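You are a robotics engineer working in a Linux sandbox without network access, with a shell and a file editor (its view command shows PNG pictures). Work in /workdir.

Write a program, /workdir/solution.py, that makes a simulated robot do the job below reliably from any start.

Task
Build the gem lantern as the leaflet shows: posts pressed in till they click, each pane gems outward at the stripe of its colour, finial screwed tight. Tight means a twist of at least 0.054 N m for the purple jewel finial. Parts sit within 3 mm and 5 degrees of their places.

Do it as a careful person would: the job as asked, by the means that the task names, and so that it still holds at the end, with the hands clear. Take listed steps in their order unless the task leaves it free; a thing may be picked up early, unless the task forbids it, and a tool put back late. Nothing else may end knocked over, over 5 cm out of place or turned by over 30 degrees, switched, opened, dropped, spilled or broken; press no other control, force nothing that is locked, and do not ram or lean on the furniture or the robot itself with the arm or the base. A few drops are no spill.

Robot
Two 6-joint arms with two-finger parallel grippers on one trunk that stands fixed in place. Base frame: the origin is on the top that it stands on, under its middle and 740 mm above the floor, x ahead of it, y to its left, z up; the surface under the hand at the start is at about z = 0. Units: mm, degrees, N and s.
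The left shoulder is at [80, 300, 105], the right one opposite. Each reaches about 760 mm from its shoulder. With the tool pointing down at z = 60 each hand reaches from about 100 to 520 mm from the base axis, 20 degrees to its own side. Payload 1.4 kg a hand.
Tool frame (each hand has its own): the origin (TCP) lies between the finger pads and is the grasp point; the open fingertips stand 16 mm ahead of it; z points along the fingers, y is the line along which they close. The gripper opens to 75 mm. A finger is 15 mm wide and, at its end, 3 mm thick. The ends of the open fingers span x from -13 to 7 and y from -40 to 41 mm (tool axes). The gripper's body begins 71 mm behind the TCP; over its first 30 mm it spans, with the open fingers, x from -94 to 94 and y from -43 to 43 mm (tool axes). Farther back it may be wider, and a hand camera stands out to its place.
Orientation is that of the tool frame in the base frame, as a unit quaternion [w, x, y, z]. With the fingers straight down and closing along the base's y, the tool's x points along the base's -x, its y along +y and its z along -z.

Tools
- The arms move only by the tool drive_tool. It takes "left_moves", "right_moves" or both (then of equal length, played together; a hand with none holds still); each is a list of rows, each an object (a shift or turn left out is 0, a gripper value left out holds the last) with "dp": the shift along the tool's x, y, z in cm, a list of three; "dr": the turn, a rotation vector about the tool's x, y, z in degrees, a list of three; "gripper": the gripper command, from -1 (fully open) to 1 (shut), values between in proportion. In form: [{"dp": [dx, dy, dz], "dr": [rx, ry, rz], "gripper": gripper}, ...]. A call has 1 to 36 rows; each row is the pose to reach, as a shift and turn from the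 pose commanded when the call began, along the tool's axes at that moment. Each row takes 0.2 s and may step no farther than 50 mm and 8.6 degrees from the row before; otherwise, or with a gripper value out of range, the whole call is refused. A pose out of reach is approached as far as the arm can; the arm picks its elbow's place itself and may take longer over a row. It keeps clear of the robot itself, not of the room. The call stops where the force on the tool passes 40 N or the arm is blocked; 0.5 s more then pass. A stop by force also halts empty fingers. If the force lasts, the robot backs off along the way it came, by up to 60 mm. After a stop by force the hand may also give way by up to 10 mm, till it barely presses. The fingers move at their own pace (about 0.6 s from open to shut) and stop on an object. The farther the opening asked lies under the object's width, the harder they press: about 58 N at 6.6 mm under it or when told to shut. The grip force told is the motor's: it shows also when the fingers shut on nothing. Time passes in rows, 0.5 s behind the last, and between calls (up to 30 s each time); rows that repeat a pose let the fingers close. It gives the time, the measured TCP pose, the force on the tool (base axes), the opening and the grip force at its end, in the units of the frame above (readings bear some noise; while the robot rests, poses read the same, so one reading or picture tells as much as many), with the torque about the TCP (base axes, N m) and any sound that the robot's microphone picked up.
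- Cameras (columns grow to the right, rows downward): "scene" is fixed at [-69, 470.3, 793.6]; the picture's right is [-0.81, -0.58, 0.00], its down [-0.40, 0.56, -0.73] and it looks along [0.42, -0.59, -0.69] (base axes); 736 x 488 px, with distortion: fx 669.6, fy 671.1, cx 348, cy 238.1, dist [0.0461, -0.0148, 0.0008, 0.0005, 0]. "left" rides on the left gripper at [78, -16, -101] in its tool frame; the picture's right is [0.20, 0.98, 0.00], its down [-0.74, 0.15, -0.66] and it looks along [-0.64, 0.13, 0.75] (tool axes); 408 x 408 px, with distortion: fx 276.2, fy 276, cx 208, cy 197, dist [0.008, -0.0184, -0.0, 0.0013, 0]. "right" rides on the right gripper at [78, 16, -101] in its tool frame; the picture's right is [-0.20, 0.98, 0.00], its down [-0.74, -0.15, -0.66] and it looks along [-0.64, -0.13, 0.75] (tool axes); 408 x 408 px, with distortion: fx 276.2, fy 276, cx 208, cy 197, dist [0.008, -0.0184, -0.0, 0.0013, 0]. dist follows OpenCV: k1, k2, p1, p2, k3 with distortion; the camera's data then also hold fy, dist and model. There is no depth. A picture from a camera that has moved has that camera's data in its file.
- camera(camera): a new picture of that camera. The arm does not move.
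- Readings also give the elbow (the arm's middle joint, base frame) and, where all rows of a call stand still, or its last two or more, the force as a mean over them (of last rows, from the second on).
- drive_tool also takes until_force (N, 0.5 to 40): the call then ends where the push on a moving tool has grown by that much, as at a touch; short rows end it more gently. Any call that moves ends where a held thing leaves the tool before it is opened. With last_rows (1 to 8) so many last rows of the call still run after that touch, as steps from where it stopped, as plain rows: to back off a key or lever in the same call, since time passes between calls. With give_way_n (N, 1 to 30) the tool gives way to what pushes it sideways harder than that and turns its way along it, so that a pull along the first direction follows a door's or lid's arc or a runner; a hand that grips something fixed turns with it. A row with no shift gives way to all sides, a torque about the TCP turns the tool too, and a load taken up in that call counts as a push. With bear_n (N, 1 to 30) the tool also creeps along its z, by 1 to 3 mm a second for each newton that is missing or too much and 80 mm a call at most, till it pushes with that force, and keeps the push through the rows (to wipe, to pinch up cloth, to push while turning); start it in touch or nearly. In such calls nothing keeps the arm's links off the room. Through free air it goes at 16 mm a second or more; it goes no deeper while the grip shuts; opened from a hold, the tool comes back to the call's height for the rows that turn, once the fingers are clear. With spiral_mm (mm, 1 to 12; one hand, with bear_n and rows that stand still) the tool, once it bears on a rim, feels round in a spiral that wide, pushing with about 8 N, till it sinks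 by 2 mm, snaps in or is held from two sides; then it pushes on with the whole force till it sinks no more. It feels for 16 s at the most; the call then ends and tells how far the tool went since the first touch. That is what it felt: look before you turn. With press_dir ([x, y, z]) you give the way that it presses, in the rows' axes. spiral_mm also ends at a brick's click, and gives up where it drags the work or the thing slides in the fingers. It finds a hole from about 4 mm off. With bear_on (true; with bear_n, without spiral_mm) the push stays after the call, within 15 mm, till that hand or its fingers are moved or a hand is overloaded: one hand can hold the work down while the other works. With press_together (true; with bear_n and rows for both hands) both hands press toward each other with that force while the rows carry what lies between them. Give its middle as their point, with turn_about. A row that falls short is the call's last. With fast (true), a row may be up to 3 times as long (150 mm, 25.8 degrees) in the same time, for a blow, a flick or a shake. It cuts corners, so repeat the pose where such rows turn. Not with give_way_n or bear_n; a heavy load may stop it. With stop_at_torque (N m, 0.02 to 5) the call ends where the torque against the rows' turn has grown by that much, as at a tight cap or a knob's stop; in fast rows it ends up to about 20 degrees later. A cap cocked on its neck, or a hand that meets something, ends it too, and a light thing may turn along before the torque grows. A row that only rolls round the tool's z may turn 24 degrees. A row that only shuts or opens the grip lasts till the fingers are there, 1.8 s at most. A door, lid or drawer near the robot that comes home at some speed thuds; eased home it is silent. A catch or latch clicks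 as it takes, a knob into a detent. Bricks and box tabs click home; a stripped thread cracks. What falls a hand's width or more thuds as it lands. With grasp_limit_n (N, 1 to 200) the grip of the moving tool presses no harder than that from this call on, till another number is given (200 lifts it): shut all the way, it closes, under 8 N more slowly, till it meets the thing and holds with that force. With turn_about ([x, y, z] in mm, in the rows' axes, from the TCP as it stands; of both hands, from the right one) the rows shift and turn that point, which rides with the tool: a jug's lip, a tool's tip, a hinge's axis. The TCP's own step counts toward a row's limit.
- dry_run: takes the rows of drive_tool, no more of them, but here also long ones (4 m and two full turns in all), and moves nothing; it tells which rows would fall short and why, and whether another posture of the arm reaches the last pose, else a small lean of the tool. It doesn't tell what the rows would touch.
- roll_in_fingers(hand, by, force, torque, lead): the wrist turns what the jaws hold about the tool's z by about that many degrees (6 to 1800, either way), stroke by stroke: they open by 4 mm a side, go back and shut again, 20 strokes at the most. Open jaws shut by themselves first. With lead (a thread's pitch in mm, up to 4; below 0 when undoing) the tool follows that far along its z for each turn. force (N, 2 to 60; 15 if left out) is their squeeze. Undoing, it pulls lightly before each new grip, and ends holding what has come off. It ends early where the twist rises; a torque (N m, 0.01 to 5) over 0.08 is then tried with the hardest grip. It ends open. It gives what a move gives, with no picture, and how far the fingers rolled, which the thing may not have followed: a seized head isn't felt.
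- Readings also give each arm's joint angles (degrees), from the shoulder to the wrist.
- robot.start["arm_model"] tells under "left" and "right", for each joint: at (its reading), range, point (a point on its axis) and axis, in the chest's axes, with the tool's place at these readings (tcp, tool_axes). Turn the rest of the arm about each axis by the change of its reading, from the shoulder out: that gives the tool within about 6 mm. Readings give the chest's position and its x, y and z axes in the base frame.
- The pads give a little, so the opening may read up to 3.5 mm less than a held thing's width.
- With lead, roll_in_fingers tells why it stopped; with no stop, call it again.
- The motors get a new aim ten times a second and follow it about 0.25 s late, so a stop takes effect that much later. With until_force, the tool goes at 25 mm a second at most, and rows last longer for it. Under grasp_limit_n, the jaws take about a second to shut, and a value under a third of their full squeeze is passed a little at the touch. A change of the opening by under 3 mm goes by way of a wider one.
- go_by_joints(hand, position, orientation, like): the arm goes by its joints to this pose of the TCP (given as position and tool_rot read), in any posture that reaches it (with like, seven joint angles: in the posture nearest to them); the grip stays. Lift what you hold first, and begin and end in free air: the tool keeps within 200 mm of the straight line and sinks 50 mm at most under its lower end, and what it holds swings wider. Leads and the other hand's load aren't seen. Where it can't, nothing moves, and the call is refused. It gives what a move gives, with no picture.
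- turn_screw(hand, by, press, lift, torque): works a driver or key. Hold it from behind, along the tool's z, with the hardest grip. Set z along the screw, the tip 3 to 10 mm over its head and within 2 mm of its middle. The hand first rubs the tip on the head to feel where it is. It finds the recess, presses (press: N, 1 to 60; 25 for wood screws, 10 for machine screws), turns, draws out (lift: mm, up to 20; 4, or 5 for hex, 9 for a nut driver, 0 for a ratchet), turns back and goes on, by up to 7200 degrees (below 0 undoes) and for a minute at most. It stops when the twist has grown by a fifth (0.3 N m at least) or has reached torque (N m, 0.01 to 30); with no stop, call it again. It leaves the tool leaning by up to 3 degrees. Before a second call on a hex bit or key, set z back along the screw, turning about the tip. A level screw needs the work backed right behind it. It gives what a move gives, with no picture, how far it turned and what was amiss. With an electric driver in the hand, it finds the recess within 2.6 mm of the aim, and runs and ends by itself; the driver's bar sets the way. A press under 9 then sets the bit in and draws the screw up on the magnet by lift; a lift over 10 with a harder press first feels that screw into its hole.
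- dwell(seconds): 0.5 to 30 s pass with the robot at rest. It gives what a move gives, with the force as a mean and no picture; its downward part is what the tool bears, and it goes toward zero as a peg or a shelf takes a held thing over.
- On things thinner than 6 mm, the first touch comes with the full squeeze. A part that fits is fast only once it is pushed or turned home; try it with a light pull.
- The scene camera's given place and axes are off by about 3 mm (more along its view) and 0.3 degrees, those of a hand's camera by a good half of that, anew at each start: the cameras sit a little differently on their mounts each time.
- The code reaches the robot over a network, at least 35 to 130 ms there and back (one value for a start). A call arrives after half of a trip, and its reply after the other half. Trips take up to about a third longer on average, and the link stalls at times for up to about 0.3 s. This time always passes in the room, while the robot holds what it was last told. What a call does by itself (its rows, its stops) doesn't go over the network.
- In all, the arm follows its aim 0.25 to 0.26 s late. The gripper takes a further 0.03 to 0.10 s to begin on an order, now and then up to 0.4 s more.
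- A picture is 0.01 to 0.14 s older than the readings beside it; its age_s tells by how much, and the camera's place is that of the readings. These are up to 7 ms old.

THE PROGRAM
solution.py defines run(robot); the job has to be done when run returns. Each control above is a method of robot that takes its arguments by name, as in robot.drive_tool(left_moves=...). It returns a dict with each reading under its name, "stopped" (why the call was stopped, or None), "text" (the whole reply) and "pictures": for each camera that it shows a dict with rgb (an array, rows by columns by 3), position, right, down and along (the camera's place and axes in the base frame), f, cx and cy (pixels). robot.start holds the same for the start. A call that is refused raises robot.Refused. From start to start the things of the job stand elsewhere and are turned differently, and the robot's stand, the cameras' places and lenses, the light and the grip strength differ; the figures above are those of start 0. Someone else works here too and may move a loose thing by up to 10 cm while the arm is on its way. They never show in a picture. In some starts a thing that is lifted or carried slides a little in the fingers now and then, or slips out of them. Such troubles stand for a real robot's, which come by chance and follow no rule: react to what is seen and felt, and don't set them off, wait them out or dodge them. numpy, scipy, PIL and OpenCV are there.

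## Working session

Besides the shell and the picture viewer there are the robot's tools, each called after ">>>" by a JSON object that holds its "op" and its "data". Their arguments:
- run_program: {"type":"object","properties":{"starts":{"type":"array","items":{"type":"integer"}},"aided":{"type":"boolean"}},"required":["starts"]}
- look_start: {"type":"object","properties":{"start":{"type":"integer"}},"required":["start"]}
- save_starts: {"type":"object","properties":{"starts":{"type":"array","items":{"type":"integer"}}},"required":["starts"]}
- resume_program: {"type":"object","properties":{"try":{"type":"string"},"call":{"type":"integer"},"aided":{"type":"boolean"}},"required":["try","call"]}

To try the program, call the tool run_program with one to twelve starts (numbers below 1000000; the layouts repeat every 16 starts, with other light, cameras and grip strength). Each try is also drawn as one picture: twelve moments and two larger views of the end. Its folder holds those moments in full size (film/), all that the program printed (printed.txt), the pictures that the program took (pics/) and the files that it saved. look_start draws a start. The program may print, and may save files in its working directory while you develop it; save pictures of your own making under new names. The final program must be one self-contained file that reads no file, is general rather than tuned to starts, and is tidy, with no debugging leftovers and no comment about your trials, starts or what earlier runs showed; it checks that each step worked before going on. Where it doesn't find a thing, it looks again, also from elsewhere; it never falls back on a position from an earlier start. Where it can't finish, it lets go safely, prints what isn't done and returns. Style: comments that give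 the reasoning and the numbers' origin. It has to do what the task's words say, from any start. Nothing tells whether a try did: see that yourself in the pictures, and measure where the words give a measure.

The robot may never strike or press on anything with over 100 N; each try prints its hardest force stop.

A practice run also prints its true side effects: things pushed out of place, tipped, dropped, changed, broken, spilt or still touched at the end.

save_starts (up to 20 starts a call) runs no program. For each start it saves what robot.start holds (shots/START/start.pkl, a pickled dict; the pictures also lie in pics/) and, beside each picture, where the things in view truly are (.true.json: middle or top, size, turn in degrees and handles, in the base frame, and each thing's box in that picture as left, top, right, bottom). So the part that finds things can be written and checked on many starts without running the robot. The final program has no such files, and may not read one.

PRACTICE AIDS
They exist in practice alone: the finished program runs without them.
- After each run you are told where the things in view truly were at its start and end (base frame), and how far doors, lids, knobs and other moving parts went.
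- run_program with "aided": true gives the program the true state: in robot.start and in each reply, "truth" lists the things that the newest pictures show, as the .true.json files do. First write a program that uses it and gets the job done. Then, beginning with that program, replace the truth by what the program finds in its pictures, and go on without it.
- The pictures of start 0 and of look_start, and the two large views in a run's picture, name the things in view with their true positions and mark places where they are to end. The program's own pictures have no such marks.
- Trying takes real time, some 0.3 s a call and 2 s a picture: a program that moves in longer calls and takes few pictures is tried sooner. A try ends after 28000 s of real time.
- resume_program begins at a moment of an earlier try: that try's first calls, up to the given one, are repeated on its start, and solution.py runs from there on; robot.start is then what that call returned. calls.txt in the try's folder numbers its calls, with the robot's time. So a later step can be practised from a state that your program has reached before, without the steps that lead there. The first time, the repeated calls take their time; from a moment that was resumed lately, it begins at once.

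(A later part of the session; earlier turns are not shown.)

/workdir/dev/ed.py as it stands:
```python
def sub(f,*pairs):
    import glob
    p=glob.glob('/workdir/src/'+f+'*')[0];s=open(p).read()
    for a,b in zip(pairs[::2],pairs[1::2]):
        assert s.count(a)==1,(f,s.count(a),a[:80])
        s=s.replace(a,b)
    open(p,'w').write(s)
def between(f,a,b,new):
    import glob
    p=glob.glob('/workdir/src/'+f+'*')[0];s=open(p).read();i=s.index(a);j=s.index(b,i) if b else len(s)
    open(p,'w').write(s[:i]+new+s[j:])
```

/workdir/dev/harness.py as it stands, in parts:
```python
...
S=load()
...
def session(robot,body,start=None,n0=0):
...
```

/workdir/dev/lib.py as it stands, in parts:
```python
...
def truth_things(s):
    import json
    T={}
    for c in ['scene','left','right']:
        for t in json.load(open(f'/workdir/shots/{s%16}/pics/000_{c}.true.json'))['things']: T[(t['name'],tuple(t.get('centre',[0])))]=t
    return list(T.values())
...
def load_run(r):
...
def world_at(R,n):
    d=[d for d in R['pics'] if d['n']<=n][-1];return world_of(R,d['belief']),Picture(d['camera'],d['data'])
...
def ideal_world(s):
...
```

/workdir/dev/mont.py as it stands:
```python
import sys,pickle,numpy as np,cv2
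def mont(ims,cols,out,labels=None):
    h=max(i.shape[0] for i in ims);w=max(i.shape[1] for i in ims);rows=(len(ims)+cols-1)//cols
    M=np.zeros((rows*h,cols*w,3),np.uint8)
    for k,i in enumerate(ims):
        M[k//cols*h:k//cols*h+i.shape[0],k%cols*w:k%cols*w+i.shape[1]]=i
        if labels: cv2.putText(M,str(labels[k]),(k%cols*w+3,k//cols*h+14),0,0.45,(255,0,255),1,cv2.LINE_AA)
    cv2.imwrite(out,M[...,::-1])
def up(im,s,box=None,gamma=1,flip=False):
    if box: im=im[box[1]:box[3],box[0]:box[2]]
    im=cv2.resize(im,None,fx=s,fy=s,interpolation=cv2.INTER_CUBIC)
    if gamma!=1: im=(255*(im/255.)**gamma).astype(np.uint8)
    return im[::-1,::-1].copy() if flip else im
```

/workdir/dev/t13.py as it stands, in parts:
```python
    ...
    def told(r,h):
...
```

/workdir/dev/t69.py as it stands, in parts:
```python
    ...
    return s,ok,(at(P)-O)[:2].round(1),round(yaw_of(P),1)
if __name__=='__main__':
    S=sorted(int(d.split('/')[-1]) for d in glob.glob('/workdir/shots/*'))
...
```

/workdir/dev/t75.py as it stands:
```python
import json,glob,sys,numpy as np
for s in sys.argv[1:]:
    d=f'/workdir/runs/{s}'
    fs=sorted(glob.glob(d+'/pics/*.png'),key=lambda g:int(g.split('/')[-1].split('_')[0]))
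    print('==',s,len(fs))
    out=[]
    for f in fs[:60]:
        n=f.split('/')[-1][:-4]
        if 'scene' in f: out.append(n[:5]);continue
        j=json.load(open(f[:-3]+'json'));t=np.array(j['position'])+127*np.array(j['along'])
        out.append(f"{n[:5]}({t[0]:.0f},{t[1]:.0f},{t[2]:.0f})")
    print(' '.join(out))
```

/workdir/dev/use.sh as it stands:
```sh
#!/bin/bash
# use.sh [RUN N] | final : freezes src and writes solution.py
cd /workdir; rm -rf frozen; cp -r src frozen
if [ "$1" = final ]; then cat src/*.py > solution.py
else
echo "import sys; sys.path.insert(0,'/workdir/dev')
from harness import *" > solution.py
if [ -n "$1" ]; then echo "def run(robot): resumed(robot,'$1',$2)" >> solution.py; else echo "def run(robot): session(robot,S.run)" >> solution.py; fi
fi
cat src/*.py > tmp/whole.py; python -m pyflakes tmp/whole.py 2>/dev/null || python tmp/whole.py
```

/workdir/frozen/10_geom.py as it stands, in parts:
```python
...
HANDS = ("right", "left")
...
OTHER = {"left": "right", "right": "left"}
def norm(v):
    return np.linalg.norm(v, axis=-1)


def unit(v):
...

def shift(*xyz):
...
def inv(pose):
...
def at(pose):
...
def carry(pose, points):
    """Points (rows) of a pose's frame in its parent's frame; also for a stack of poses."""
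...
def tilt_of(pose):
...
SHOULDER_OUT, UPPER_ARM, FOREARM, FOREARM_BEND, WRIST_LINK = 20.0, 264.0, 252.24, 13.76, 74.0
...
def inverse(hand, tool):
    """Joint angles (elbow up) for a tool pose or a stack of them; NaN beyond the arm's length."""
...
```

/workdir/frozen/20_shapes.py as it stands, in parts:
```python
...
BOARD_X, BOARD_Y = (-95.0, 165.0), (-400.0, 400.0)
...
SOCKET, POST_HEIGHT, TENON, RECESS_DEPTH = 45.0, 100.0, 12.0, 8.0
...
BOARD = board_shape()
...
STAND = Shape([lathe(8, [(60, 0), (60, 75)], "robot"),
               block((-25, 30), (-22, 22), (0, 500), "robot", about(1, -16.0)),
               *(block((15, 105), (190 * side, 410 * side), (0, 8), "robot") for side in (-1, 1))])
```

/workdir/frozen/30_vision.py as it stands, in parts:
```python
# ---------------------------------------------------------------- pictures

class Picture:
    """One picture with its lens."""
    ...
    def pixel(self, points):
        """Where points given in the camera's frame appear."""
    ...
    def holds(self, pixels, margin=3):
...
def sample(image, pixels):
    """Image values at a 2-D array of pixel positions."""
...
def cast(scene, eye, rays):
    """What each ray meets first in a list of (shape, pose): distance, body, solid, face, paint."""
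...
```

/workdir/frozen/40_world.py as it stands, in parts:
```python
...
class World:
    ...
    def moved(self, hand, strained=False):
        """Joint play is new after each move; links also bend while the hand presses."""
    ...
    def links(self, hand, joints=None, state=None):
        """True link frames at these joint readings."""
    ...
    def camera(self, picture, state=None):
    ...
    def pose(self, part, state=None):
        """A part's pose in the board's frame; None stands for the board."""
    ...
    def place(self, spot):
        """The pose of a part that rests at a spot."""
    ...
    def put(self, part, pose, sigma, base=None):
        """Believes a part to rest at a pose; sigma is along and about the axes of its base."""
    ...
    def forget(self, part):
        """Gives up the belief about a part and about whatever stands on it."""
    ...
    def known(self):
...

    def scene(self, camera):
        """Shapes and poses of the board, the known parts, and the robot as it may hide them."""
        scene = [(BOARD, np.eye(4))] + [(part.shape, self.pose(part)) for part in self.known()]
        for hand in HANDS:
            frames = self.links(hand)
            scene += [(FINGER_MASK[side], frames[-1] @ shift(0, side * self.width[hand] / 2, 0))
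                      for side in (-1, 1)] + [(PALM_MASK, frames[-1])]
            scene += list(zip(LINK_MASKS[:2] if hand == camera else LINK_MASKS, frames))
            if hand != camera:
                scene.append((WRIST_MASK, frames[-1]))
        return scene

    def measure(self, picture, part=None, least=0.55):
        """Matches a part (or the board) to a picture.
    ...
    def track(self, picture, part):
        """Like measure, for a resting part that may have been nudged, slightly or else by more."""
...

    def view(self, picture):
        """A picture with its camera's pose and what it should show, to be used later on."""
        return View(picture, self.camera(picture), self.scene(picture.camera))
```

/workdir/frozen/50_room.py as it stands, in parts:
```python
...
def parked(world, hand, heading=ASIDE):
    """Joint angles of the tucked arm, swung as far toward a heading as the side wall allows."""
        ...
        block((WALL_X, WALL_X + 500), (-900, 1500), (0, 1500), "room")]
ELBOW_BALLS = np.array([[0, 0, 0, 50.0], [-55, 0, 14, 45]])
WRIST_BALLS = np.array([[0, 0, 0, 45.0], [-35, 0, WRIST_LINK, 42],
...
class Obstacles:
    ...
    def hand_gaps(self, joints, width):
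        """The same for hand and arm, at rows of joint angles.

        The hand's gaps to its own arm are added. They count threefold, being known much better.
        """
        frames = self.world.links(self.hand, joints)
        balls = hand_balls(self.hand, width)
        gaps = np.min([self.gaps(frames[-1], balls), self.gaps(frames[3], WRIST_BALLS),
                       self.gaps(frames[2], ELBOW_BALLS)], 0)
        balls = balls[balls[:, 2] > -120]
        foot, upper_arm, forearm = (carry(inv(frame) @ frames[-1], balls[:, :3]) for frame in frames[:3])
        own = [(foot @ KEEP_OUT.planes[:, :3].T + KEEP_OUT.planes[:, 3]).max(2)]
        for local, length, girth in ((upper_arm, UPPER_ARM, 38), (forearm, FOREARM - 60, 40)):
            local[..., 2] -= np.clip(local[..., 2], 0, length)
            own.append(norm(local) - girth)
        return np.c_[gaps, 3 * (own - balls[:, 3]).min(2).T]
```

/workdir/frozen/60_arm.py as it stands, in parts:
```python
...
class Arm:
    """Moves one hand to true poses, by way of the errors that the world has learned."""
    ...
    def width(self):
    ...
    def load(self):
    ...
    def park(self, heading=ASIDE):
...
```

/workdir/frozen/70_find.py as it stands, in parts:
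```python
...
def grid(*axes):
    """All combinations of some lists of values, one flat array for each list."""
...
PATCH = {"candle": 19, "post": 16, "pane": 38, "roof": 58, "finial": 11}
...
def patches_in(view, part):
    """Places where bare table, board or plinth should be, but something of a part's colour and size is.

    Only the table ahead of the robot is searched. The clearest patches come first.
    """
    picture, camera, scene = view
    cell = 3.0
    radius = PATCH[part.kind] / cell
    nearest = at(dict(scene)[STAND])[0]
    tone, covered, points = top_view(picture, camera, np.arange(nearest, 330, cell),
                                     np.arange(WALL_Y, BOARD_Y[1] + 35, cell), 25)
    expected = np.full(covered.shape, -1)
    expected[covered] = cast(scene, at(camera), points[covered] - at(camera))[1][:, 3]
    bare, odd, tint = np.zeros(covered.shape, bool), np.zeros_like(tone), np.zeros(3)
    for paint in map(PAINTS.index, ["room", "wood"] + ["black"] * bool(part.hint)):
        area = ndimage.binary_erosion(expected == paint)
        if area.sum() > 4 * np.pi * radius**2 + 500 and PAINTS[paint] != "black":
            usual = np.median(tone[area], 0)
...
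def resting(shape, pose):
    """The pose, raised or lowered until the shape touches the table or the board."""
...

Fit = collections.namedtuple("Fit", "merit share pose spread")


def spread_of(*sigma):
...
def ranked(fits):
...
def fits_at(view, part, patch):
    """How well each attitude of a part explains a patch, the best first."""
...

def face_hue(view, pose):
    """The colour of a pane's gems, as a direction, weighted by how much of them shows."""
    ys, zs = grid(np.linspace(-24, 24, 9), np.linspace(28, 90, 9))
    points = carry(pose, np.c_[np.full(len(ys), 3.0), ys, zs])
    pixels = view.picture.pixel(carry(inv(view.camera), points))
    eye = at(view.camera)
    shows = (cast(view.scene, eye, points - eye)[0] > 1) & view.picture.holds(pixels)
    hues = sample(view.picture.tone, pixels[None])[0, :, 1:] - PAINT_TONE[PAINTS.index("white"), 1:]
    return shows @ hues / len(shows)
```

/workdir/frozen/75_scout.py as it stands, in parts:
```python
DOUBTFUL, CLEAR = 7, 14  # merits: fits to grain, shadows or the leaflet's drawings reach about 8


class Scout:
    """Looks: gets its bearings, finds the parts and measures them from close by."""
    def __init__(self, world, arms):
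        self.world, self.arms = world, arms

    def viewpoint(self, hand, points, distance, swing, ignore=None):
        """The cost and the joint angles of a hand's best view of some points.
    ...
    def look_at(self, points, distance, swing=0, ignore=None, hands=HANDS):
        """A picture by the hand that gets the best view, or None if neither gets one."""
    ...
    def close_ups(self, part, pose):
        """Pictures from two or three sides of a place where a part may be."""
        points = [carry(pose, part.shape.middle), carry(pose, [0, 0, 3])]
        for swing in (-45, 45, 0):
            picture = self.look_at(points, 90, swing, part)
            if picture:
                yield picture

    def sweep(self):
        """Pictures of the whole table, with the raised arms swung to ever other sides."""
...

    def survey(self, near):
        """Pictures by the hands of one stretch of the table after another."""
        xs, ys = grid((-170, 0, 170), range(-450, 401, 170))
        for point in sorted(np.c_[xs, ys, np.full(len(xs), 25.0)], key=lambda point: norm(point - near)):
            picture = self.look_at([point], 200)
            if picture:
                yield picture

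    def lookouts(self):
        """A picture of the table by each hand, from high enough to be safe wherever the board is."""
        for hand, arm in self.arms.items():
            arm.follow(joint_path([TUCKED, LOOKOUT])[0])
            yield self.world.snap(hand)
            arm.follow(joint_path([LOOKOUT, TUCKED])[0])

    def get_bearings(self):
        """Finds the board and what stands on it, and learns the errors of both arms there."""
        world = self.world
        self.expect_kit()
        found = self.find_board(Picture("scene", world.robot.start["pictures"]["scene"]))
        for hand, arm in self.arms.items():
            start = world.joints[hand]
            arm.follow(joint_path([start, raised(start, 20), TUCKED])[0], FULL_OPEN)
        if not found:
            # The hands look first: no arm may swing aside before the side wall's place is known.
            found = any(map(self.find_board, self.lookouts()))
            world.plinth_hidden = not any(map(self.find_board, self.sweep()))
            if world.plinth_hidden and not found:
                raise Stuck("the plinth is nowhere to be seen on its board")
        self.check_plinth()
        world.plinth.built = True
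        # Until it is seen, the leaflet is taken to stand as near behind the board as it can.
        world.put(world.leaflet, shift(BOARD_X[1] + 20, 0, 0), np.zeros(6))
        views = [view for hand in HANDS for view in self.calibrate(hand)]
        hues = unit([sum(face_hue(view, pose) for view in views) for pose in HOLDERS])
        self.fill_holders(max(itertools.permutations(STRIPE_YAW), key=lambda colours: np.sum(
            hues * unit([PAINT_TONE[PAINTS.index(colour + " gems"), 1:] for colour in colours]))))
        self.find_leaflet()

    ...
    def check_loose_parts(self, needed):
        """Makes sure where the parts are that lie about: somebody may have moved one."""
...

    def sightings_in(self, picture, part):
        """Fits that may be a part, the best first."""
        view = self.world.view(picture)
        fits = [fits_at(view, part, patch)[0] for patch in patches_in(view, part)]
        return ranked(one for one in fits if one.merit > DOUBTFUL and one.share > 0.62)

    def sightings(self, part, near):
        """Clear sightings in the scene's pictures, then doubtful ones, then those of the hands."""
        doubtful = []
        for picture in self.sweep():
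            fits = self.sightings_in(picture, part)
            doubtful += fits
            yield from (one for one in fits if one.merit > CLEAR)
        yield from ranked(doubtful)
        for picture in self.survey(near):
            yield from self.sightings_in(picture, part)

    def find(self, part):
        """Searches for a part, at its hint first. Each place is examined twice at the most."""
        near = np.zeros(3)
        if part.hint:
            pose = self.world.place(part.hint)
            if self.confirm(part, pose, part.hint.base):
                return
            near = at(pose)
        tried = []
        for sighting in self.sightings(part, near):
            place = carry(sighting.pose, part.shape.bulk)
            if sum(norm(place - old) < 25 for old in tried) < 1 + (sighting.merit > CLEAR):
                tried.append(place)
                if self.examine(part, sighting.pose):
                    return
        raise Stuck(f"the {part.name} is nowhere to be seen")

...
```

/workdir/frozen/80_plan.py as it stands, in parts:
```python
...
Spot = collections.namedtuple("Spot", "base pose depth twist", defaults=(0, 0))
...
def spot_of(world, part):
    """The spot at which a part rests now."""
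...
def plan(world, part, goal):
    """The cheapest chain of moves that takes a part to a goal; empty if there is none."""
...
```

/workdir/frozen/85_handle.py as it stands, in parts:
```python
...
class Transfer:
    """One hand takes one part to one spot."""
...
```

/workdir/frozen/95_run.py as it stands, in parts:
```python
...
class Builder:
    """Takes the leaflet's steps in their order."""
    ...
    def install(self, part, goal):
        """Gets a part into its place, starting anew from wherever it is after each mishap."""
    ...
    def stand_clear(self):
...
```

```bash
cd /workdir/dev && sed -n 1,45p ../src/30_vision.py; cat ../runs/048_start1022/pics/051_right.json | tr -d ' \n' | cut -c1-500; echo; grep -n "^BOARD_X\|^WALL\|BOARD_Y *=" ../src/*.py
cat > t77.py <<'E'
from lib import *
import json
from PIL import Image
R=load_run('049_start1022');d='/workdir/runs/048_start1022/pics/'
def replay(name):
    w,_=world_at(R,33);h=name.split('_')[1]
    j=json.load(open(d+name+'.json'));data={**R['start']['pictures'][h],**j,'rgb':np.array(Image.open(d+name+'.png').convert('RGB'))}
    p=Picture(h,data);w.told[h]=p.told@inv(w.mount[h]);w.joints[h]=inverse(h,w.told[h]);w.moved(h)
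    w.track(p,w.plinth);w.measure(p);return w,p
if __name__=='__main__':
  for n in ['048_right','051_right','053_right','084_right','098_left','187_left']:
    w,p=replay(n);v=w.view(p);print(n)
    for x in patches_in(v,w.candle):
        f=fits_at(v,w.candle,x)[0];print('   ',x,round(f.merit,1),round(f.share,2),round(tilt_of(f.pose)))
    f=fits_at(v,w.candle,np.array([-269,-56,25.]))[0];print('   true place',round(f.merit,1),round(f.share,2),at(f.pose))
  w.put(w.candle,shift(-269,-56,0),[1]*6)
  print([(m.hand,m.cost) for m in plan(w,w.candle,Spot(w.plinth, shift(0, 0, -RECESS_DEPTH), RECESS_DEPTH))])
  s=Scout(w,{h:Arm(w,h) for h in HANDS})
  for h in HANDS: print(h,[s.viewpoint(h,[np.array([-269,-56,28.]),np.array([-269,-56,3.])],90,sw,w.candle) for sw in(-45,45,0)])
E
python3 t77.py; sed -i 's/fs\[:60\]/fs[58:85]/' t75.py; python3 t75.py 048_start1022
```

```text
# ---------------------------------------------------------------- pictures

class Picture:
    """One picture with its lens."""

    def __init__(self, camera, data):
        self.camera = camera
        self.rgb = np.asarray(data["rgb"])
        self.size = np.array(self.rgb.shape[1::-1])
        self.focal = np.array([data["f"], data.get("fy", data["f"])])
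        self.centre = np.array([data["cx"], data["cy"]])
        self.lens = np.array(data.get("dist", np.zeros(5)), float)
        u, _, vt = np.linalg.svd(np.array([data["right"], data["down"], data["along"]]).T)
        self.told = shift(data["position"])
        self.told[:3, :3] = u @ vt
        self.smooth = cv2.GaussianBlur(self.rgb.astype(np.float32), (0, 0), 0.7)
        self.tone = log_colour(self.smooth)

    def pixel(self, points):
        """Where points given in the camera's frame appear."""
        xy = points[..., :2] / np.maximum(points[..., 2:], 1.0)
        x, y = xy[..., 0], xy[..., 1]
        k1, k2, p1, p2, k3 = self.lens
        r2 = np.minimum(x * x + y * y, 2.0)
        radial = 1 + r2 * (k1 + r2 * (k2 + r2 * k3))
        xy2 = np.clip(2 * x * y, -2, 2)
        skew = np.stack([p1 * xy2 + p2 * (r2 + np.minimum(2 * x * x, 4)),
                         p2 * xy2 + p1 * (r2 + np.minimum(2 * y * y, 4))], -1)
        return self.centre + self.focal * (xy * radial[..., None] + skew)

    def rays(self, pixels):
        """Directions in the camera's frame, scaled to a depth of 1."""
        pixels = np.asarray(pixels, float).reshape(-1, 2)
        rays = np.c_[(pixels - self.centre) / self.focal, np.ones(len(pixels))]
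        for _ in range(3):
            rays[:, :2] += (pixels - self.pixel(rays)) / self.focal
        return rays

    def holds(self, pixels, margin=3):
        return ((pixels >= margin) & (pixels <= self.size - 1 - margin)).all(-1)


def sample(image, pixels):
    """Image values at a 2-D array of pixel positions."""
    return cv2.remap(image, pixels.astype(np.float32), None, cv2.INTER_LINEAR,
{"position":[130.5,-194.2,228.3],"right":[-0.9385,-0.341,0.0545],"down":[-0.227,0.7281,0.6467],"along":[-0.2602,0.5946,-0.7607],"f":276.2,"cx":208.0,"cy":197.0,"fy":276.0,"dist":[0.008,-0.0184,-0.0,0.0013,0],"model":"radial","age_s":0.046}

../src/20_shapes.py:78:BOARD_X, BOARD_Y = (-95.0, 165.0), (-400.0, 400.0)
../src/20_shapes.py:79:WALL_X, WALL_Y = 465.0, -570.0  # the table stands in a corner; 5 mm short of its edges there
048_right
    [-200.38   57.     25.  ] -4.6 0.34 90
    [-134.38   81.     25.  ] -4.0 0.3 92
    [-230.38  -63.     25.  ] -14.4 0.23 88
    [-134.38 -123.     25.  ] -13.6 0.11 89
    [-176.38  -18.     25.  ] -11.0 0.05 132
    [-263.38   30.     25.  ] -19.2 0.28 88
   true place 13.0 1.0 [-270.3   -57.16   -0.12]
051_right
    [-233.3   54.    25. ] -4.8 0.3 132
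    [-254.3  -54.    25. ] 56.0 0.97 4
    [-134.3  126.    25. ] -11.9 0.0 92
    [-203.3    3.    25. ] -12.3 0.27 135
   true place 58.6 1.0 [-273.94  -55.65   -0.59]
053_right
    [-233.32   81.     25.  ] -11.6 0.0 90
    [-194.32  -15.     25.  ] -14.5 0.21 89
    [-134.32  183.     25.  ] -7.1 0.05 0
    [-299.32    0.     25.  ] -15.9 0.24 91
    [-218.32  198.     25.  ] -10.3 0.0 90
    [-254.32  -57.     25.  ] 0.9 0.63 88
   true place 12.8 1.0 [-270.65  -56.43   -0.3 ]
084_right
    [-233.39   60.     25.  ] -6.9 0.12 91
    [-179.39   12.     25.  ] -9.6 0.0 90
    [-116.39  375.     25.  ] 4.6 0.63 130
   true place 0 0 [-269.6   -54.78    0.  ]
098_left
    [-122.73  -48.     25.  ] -10.3 0.14 130
    [-137.73 -342.     25.  ] 0 0 90
    [ -98.73 -534.     25.  ] -3.9 0.23 131
    [ 102.27 -534.     25.  ] -5.2 0.29 131
    [-149.73 -165.     25.  ] -16.8 0.07 133
    [-296.73 -102.     25.  ] 0.3 0.47 131
   true place 0 0 [-270.42  -60.99    0.  ]
187_left
    [-122.54  120.     25.  ] -9.5 0.1 88
    [-107.54 -531.     25.  ] -3.8 0.29 132
    [153.46  15.    25.  ] -2.6 0.39 131
    [159.46 -99.    25.  ] -2.7 0.48 127
    [ 165.46 -537.     25.  ] 0 0 89
    [-140.54 -351.     25.  ] 0 0 88
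   true place 28.1 0.97 [-270.59  -57.75    0.09]
[('right', np.float64(0.7737571974682746))]
right [(np.float64(0.0), array([ 81.4 , -22.59, 122.5 ,  82.67,  88.03,  33.91])), (np.float64(0.0), array([102.36, -22.97, 122.47,  82.7 ,  88.01, -35.12])), (np.float64(0.0), array([ 91.93, -20.51, 121.08,  81.82,  88.  ,  -0.56]))]
left [(np.float64(1.2), array([ 81.62,  22.33,  79.41,  59.46,  63.47, -53.3 ])), (np.float64(2.7), array([91.12, 11.55, 94.83, 43.07, 87.51, -2.39])), (np.float64(1.2), array([91.12, 11.55, 94.83, 43.07, 87.51, -2.39]))]
== 048_start1022 145
156_r(267,-496,225) 158_r(114,-448,208) 161_r(396,-494,206) 162_s 164_s 167_s 170_s 173_l(251,42,214) 177_r(247,-240,223) 179_r(509,-187,104) 181_r(523,-247,105) 183_r(518,-217,113) 187_l(126,27,232) 189_l(400,24,214) 191_l(133,-107,220) 195_r(413,-228,221) 198_l(244,151,225) 201_r(248,-359,222) 204_r(138,44,226) 207_l(417,152,225) 209_l(167,-203,143) 213_r(414,-367,222) 216_l(208,298,211) 218_l(496,419,166) 220_l(541,245,113) 223_l(497,335,185) 226_r(125,126,162)
```

```bash
cd /workdir/dev && nproc && cat > t78.py <<'E'
"""detection rate in hand pictures against range and margin"""
import os;os.environ['OMP_NUM_THREADS']='1';os.environ['OPENBLAS_NUM_THREADS']='1'
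from lib import *
from multiprocessing import Pool
cv2.setNumThreads(1)
def one(r):
    R=load_run(r);out=[]
    for d in R['pics']:
        if d['n']>60 or d['camera']=='scene' or not('calibrate' in d['who'] or 'examine' in d['who']): continue
        for k in('candle','roof','finial'):
            t=[t for t in d['truth'] or [] if isinstance(t,dict) and k in t.get('name','')]
            if not t: continue
            w,p=world_at(R,d['n']);part=getattr(w,k);w.forget(part);v=w.view(p)
            O=[t for t in truth_things(int(r.split('start')[1])) if 'plinth' in t['name']][0]['centre']
            c=np.array(t[0]['centre'])-[O[0],O[1],0];c[2]=25
            pts=c+np.array([[0,0,0],[25,0,0],[-25,0,0],[0,25,0],[0,-25,0]]);eye=at(v.camera)
            px=p.pixel(carry(inv(v.camera),pts));ok=(cast(v.scene,eye,pts-eye)[0]>1)&p.holds(px)
            if not ok[0]: continue
            P=patches_in(v,part);hit=[i for i,x in enumerate(P) if norm((x-c)[:2])<30+PATCH[k]]
            m=max([(f.merit if f.share>.62 else 0) for f in [fits_at(v,part,P[i])[0] for i in hit]],default=-1)
            out.append((k,r,d['n'],norm(c-eye),ok.all(),m,np.degrees(np.arcsin(unit(eye-c)[2]))))
    return out
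if __name__=='__main__':
    runs=[d.split('/')[-1] for d in sorted(glob.glob('/workdir/runs/04[2349]_*'))]
    out=sum(Pool(int(os.cpu_count())).map(one,runs),[]);pickle.dump(out,open('/workdir/tmp/det.pkl','wb'))
    for k in('candle','roof','finial'):
        for lo,hi in((0,280),(280,340),(340,400),(400,460),(460,550),(550,900)):
            print(k,lo,hi,*['%s %d/%d'%(n,sum(o[5]>DOUBTFUL for o in L),len(L)) for n,a in(('free',1),('cut',0)) for L in [[o for o in out if o[0]==k and lo<=o[3]<hi and o[4]==a]]])
    print([(o[0],o[1],o[2],round(o[3]),round(o[5]),round(o[6])) for o in out if o[4] and o[3]<460 and o[5]<=DOUBTFUL][:30])
E
time python3 t78.py
```

```text
2
candle 0 280 free 48/56 cut 12/16
candle 280 340 free 13/17 cut 18/18
candle 340 400 free 24/30 cut 1/6
candle 400 460 free 31/36 cut 0/0
candle 460 550 free 10/15 cut 2/2
candle 550 900 free 2/5 cut 1/2
roof 0 280 free 66/69 cut 1/1
roof 280 340 free 5/5 cut 0/0
roof 340 400 free 2/2 cut 3/3
roof 400 460 free 11/11 cut 7/7
roof 460 550 free 39/39 cut 0/0
roof 550 900 free 7/7 cut 2/2
finial 0 280 free 43/45 cut 8/8
finial 280 340 free 12/12 cut 14/14
finial 340 400 free 3/3 cut 6/6
finial 400 460 free 0/0 cut 0/0
finial 460 550 free 0/0 cut 1/1
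finial 550 900 free 40/44 cut 9/10
[('candle', '042_start207', 24, 348, -1, 24), ('candle', '042_start223', 24, 350, -1, 24), ('roof', '042_start237', 43, 226, 0, 70), ('candle', '042_start282', 24, 339, -1, 24), ('candle', '042_start364', 60, 227, -1, 70), ('roof', '043_start152', 29, 224, 0, 69), ('candle', '043_start153', 8, 420, -1, 33), ('candle', '043_start153', 18, 411, -1, 22), ('candle', '043_start154', 20, 339, -1, 24), ('candle', '043_start156', 8, 363, 5, 38), ('candle', '043_start156', 57, 226, -1, 69), ('candle', '043_start158', 52, 218, 0, 59), ('candle', '043_start159', 24, 349, -1, 23), ('finial', '043_start159', 47, 205, 0, 68), ('candle', '043_start162', 16, 431, -1, 29), ('candle', '043_start162', 20, 311, -1, 28), ('candle', '043_start163', 20, 312, -1, 34), ('finial', '044_start166', 43, 214, 0, 68), ('candle', '044_start167', 46, 221, 0, 49), ('roof', '044_start168', 29, 228, 0, 70), ('candle', '044_start169', 8, 419, -1, 33), ('candle', '044_start169', 18, 415, -1, 21), ('candle', '044_start169', 37, 221, -1, 51), ('candle', '044_start170', 20, 344, -1, 24), ('candle', '044_start172', 35, 224, -1, 69), ('candle', '044_start174', 35, 219, 0, 68), ('candle', '044_start175', 24, 348, -1, 23), ('candle', '049_start1022', 39, 215, 0, 69)]
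real	6m16.136s
user	11m11.956s
sys	0m3.963s
```

```bash
cd /workdir/dev && cat > t79.py <<'E'
from lib import *
ims=[]
for s in (14,0,5,6):
    st=pickle.load(open(f'/workdir/shots/{s}/start.pkl','rb'));p=Picture('scene',st['pictures']['scene'])
    xs,ys=np.arange(250,-200,-2.),np.arange(500,-700,-2.)
    pts=np.stack(np.broadcast_arrays(xs[:,None],ys[None,:],0.),-1);im=sample(p.rgb,p.pixel(carry(inv(p.told),pts))).copy()
    for x in(0,-60): im[int((250-x)/2),::4]=(255,0,0)
    ims.append(im)
mont(ims,2,'/workdir/tmp/b.png',[14,0,5,6])
for s in range(16): print(s,[(k,[round(v) for v in t['centre'][:2]]) for k in('candle','roof','finial') for t in truth_things(s) if k in t['name']])
E
python3 t79.py
```

```text
0 [('candle', [415, -174]), ('roof', [219, -448])]
1 [('candle', [426, -183]), ('roof', [164, -487]), ('finial', [307, -572])]
2 [('candle', [421, -270]), ('roof', [302, -390]), ('finial', [301, -552])]
3 [('candle', [198, -141]), ('roof', [194, -317]), ('finial', [259, -582])]
4 [('candle', [334, -20]), ('roof', [285, -150]), ('finial', [230, -269])]
5 [('candle', [300, -109]), ('roof', [277, -227]), ('finial', [314, -338])]
6 [('candle', [406, -172]), ('roof', [243, -51]), ('finial', [243, -247])]
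7 [('candle', [252, -677]), ('roof', [196, -509]), ('finial', [311, -569])]
8 [('candle', [417, -162]), ('roof', [189, -377]), ('finial', [189, -584])]
9 [('candle', [468, -86]), ('roof', [233, -427])]
10 [('candle', [438, -303]), ('roof', [198, -379]), ('finial', [292, -683])]
11 [('candle', [169, -528]), ('roof', [499, -504]), ('finial', [293, -595])]
12 [('candle', [227, 153]), ('roof', [260, -177]), ('finial', [310, -366])]
13 [('candle', [234, -187]), ('roof', [239, -346])]
14 [('candle', [89, -108]), ('roof', [196, -378]), ('finial', [369, -458])]
15 [('candle', [424, -312]), ('roof', [187, -483]), ('finial', [284, -618])]
```

View /workdir/tmp/b.png

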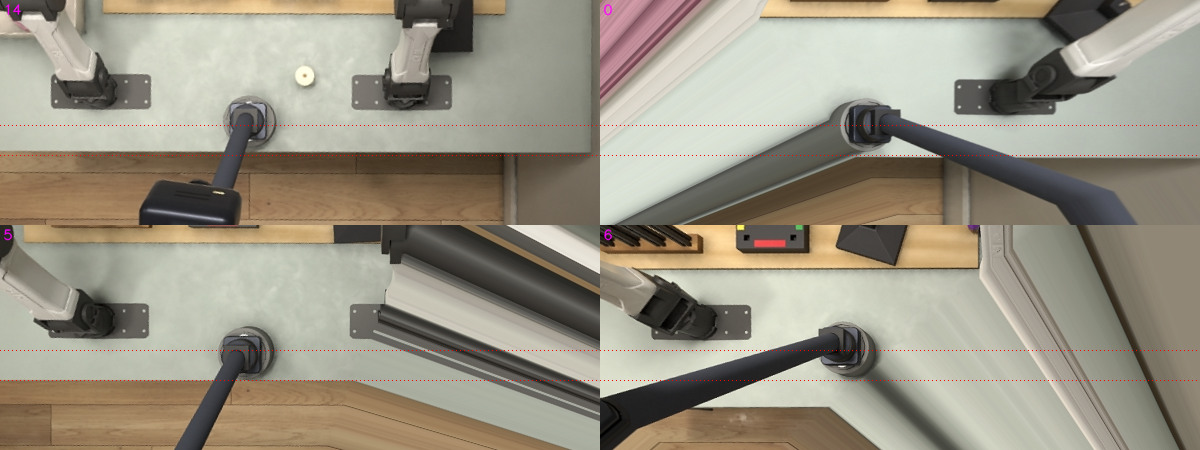

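```bash
cd /workdir/dev && cat > e70.py <<'E'
from ed import *
sub('70','''    Only the table ahead of the robot is searched. The clearest patches come first.
''','''    The table may end 55 mm behind the robot's middle. The clearest patches come first.
''','''    nearest = at(dict(scene)[STAND])[0]
''','''    nearest = at(dict(scene)[STAND])[0] - 40
''','''def face_hue(view, pose):
''','''def sightings_in(views, part):
    """Fits that may be a part: the clear ones as each view comes, then all of them, the best first."""
    doubtful = []
    for view in views:
        fits = [fits_at(view, part, patch)[0] for patch in patches_in(view, part)]
        fits = ranked(one for one in fits if one.merit > DOUBTFUL and one.share > 0.62)
        doubtful += fits
        yield from (one for one in fits if one.merit > CLEAR)
    yield from ranked(doubtful)


def shown(view, points, margin=3):
    """Which points are in a picture, some pixels inside its border, with nothing known before them."""
    eye, pixels = at(view.camera), view.picture.pixel(carry(inv(view.camera), points))
    return (cast(view.scene, eye, points - eye)[0] > 1) & view.picture.holds(pixels, margin)


def face_hue(view, pose):
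''','''    eye = at(view.camera)
    shows = (cast(view.scene, eye, points - eye)[0] > 1) & view.picture.holds(pixels)
''','','''    return shows @ hues / len(shows)
''','''    return shown(view, points) @ hues / len(points)
''','''Fit = collections.namedtuple("Fit", "merit share pose spread")
''','''Fit = collections.namedtuple("Fit", "merit share pose spread")
DOUBTFUL, CLEAR = 7, 14  # merits: fits to grain, shadows or the leaflet's drawings reach about 8
''')
sub('75','''DOUBTFUL, CLEAR = 7, 14  # merits: fits to grain, shadows or the leaflet's drawings reach about 8


''','','''        self.world, self.arms = world, arms
''','''        self.world, self.arms = world, arms
        self.close_views = []  # those taken since a search began
''','''            picture = self.look_at(points, 90, swing, part)
            if picture:
''','''            picture = self.look_at(points, 90, swing, part)
            if picture:
                self.close_views.append(self.world.view(picture, without=part))
''','''        near = np.zeros(3)
''','''        near, self.close_views = np.zeros(3), []
''')
between('75','    def survey(self, near):','    def lookouts(self):','''    def survey(self, near):
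        """Pictures by the hands, near places first, until each place on the table has shown twice.

        In one picture, the hand's shadow may give the pale candle the table's own tone.
        """
        world = self.world
        xs, ys = grid(np.arange(at(world.pose(world.stand))[0], BOARD_X[1] + 40, 40), range(-520, 401, 40))
        places, looks = np.c_[xs, ys, np.full(len(xs), 40.0)], np.zeros(len(xs))
        while looks.min() < 2:
            k = np.where(looks < 2, norm(places - near) + 150 * looks, np.inf).argmin()
            picture = self.look_at([places[k]], 200, 45 if looks[k] else -45)
            aimed_at = norm(places - places[k]) < 60  # these count even if hidden, so that it ends
            looks += aimed_at
            if picture:
                view = world.view(picture)
                looks += ~aimed_at & shown(view, places, 25) & (norm(places - at(view.camera)) < 450)
                yield picture

''')
between('75','    def sightings_in(self, picture, part):','    def find(self, part):','''    def sightings(self, part, near):
        """Sightings in the scene's pictures, then in those of the hands."""
        yield from sightings_in(map(self.world.view, self.sweep()), part)
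        # A part that was moved by up to 10 cm mostly shows in the close-ups of its old place.
        yield from sightings_in(list(self.close_views), part)
        yield from sightings_in(map(self.world.view, self.survey(near)), part)

''')
sub('40','''    def scene(self, camera):
        """Shapes and poses of the board, the known parts, and the robot as it may hide them."""
        scene = [(BOARD, np.eye(4))] + [(part.shape, self.pose(part)) for part in self.known()]
''','''    def scene(self, camera, without=None):
        """Shapes and poses of the board, the known parts, and the robot as it may hide them."""
        scene = [(BOARD, np.eye(4))]
        scene += [(part.shape, self.pose(part)) for part in self.known() if part is not without]
''','''    def view(self, picture):''','''    def view(self, picture, without=None):''','''self.camera(picture), self.scene(picture.camera))''','''self.camera(picture), self.scene(picture.camera, without))''')
E
python3 e70.py && cat > t80.py <<'E'
"""survey coverage, old against new, with arms that jump to their viewpoints"""
from lib import *
import time
def old(self,near):
    xs, ys = grid((-170, 0, 170), range(-450, 401, 170))
    for point in sorted(np.c_[xs, ys, np.full(len(xs), 25.0)], key=lambda point: norm(point - near)):
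        picture = self.look_at([point], 200)
        if picture: yield picture
def follow(a,path,width=None): a.world.joints[a.hand]=np.array(path[-1]);a.world.width[a.hand]=75
Arm.follow=follow
ims=[]
for s in (14,0,4,6):
  for name,f in (('old',old),('new',Scout.survey)):
    w=ideal_world(s);P={h:Picture(h,w.robot.start['pictures'][h]) for h in HANDS};w.look=lambda h:P[h]
    for h in HANDS: w.joints[h]=parked(w,h)
    sc=Scout(w,{h:Arm(w,h) for h in HANDS});x0=at(w.pose(w.stand))[0]
    X,Y=np.arange(210,x0-20,-10),np.arange(400,-540,-10);xs,ys=grid(X,Y);pts=np.c_[xs,ys,np.full(len(xs),30.)];c=np.zeros(len(xs));n=0;t=time.time()
    for p in f(sc,np.zeros(3)):
        v=w.view(p);c+=shown(v,pts,20)&(norm(pts-at(v.camera))<460);n+=1
    print(s,name,n,'pics; never %.3f once %.3f'%((c==0).mean(),(c==1).mean()),'cpu %.0f'%(time.time()-t))
    ims.append(cv2.resize(np.array([[200,0,0],[230,200,0],[0,160,0]],np.uint8)[np.minimum(c,2).astype(int).reshape(len(X),-1)],None,fx=4,fy=4,interpolation=0))
mont(ims,4,'/workdir/tmp/b.png')
E
python3 t80.py
```

```text
14 old 18 pics; never 0.221 once 0.247 cpu 1
14 new 50 pics; never 0.133 once 0.033 cpu 3
0 old 18 pics; never 0.225 once 0.274 cpu 1
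0 new 53 pics; never 0.112 once 0.042 cpu 4
4 old 18 pics; never 0.256 once 0.272 cpu 1
4 new 53 pics; never 0.162 once 0.033 cpu 4
6 old 18 pics; never 0.232 once 0.260 cpu 1
6 new 49 pics; never 0.167 once 0.020 cpu 4
```

View /workdir/tmp/b.png

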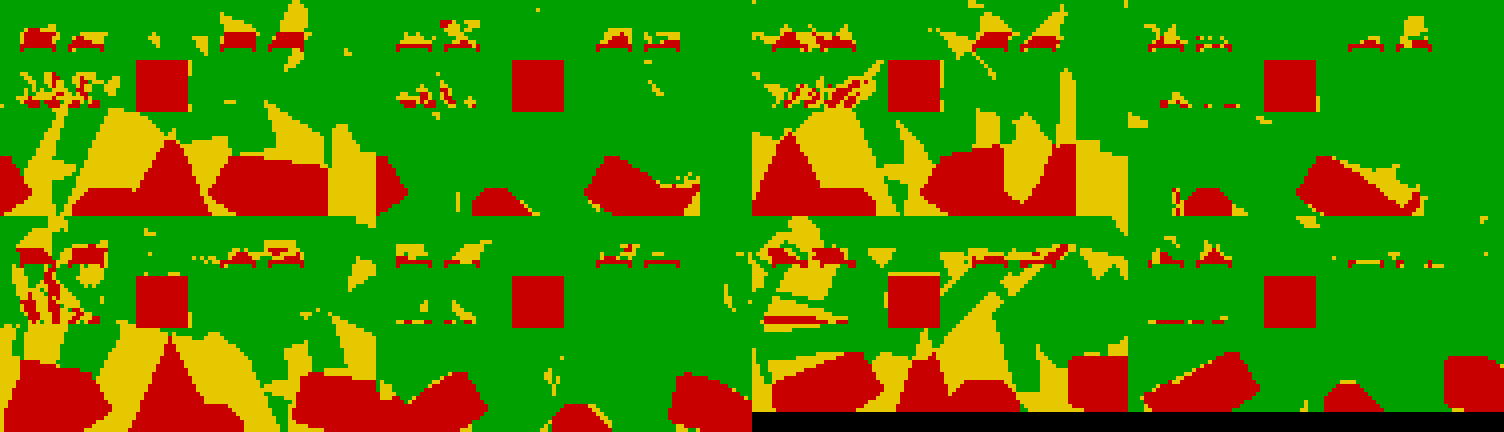

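```bash
cd /workdir/dev && cat > e71.py <<'E'
from ed import *
sub('75','''        xs, ys = grid(np.arange(at(world.pose(world.stand))[0], BOARD_X[1] + 40, 40), range(-520, 401, 40))
        places, looks = np.c_[xs, ys, np.full(len(xs), 40.0)], np.zeros(len(xs))
''','''        feet = at(np.array([world.pose(world.stand), *(world.links(hand)[0] for hand in HANDS)]))
        places = np.stack(grid(np.arange(feet[0, 0], BOARD_X[1] + 40, 40), range(-520, 401, 40), [40]), 1)
        places = places[norm((places[:, None] - feet)[..., :2]).min(1) > 95]  # not under the robot
        looks = np.zeros(len(places))
''','''        In one picture, the hand's shadow may give the pale candle the table's own tone.
''','''        Once is not enough, as the pale candle differs little from the table.
''')
sub('50','''ELBOW_BALLS = np.array([[0, 0, 0, 50.0], [-55, 0, 14, 45]])''','''FOREARM_BALLS = np.array([[0, 0, 0, 50.0], [-55, 0, 14, 45], [0, 0, FOREARM / 2, 40]])''','frames[2], ELBOW_BALLS','frames[2], FOREARM_BALLS')
E
python3 e71.py; grep -n ELBOW_BALLS ../src/*; python3 t80.py
cat >> harness.py <<'E'
def with_candle_at(rec,xy,stale=False,whole=False):
    """test aid: sets the candle down at a place of the base frame, forgets it, and hides it from the scene camera"""
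    B=S.Builder(rec);w=B.world;B.scout.get_bearings();B.scout.check_loose_parts(w.candle);old=S.spot_of(w,w.candle)
    goal=S.Spot(None,S.resting(S.CANDLE,w.pose(w.stand)@S.shift(*xy,0)))
    m=S.plan(w,w.candle,goal);S.print('plan',[(x.hand,round(x.cost,1)) for x in m])
    for _ in m:
        x=S.plan(w,w.candle,goal)[0];B.arms[S.OTHER[x.hand]].park();S.Transfer(w,B.arms[x.hand],w.candle,x).run()
    B.stand_clear();w.forget(w.candle);w.candle.hint=old if stale else None;S.print('hidden')
    S.Scout.sweep=lambda s:iter(())
    B.install(w.candle,S.Spot(w.plinth,S.shift(0,0,-S.RECESS_DEPTH),S.RECESS_DEPTH));S.print('candle in')
    if whole: S.print('survey',len(list(B.scout.survey(np.zeros(3)))))
    B.stand_clear()
E
./use.sh; cd ..; cat > solution.py <<'E'
import sys; sys.path.insert(0,'/workdir/dev')
from harness import *
CASES={302:((41,-161),True,False),318:((41,-161),False,True),334:((-5,-125),False,False),304:((70,-120),False,True),308:((100,20),False,True),310:((60,-110),False,True)}
def run(robot):
    import re
    s=int(re.findall(r'start(\d+)',os.getcwd())[0])
    session(robot,lambda rec:with_candle_at(rec,*CASES[s]))
E
```

```text
14 old 18 pics; never 0.221 once 0.247 cpu 1
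14 new 40 pics; never 0.132 once 0.039 cpu 3
0 old 18 pics; never 0.225 once 0.274 cpu 1
0 new 43 pics; never 0.134 once 0.044 cpu 3
4 old 18 pics; never 0.256 once 0.272 cpu 1
4 new 43 pics; never 0.174 once 0.039 cpu 3
6 old 18 pics; never 0.232 once 0.260 cpu 1
6 new 42 pics; never 0.176 once 0.033 cpu 3
```

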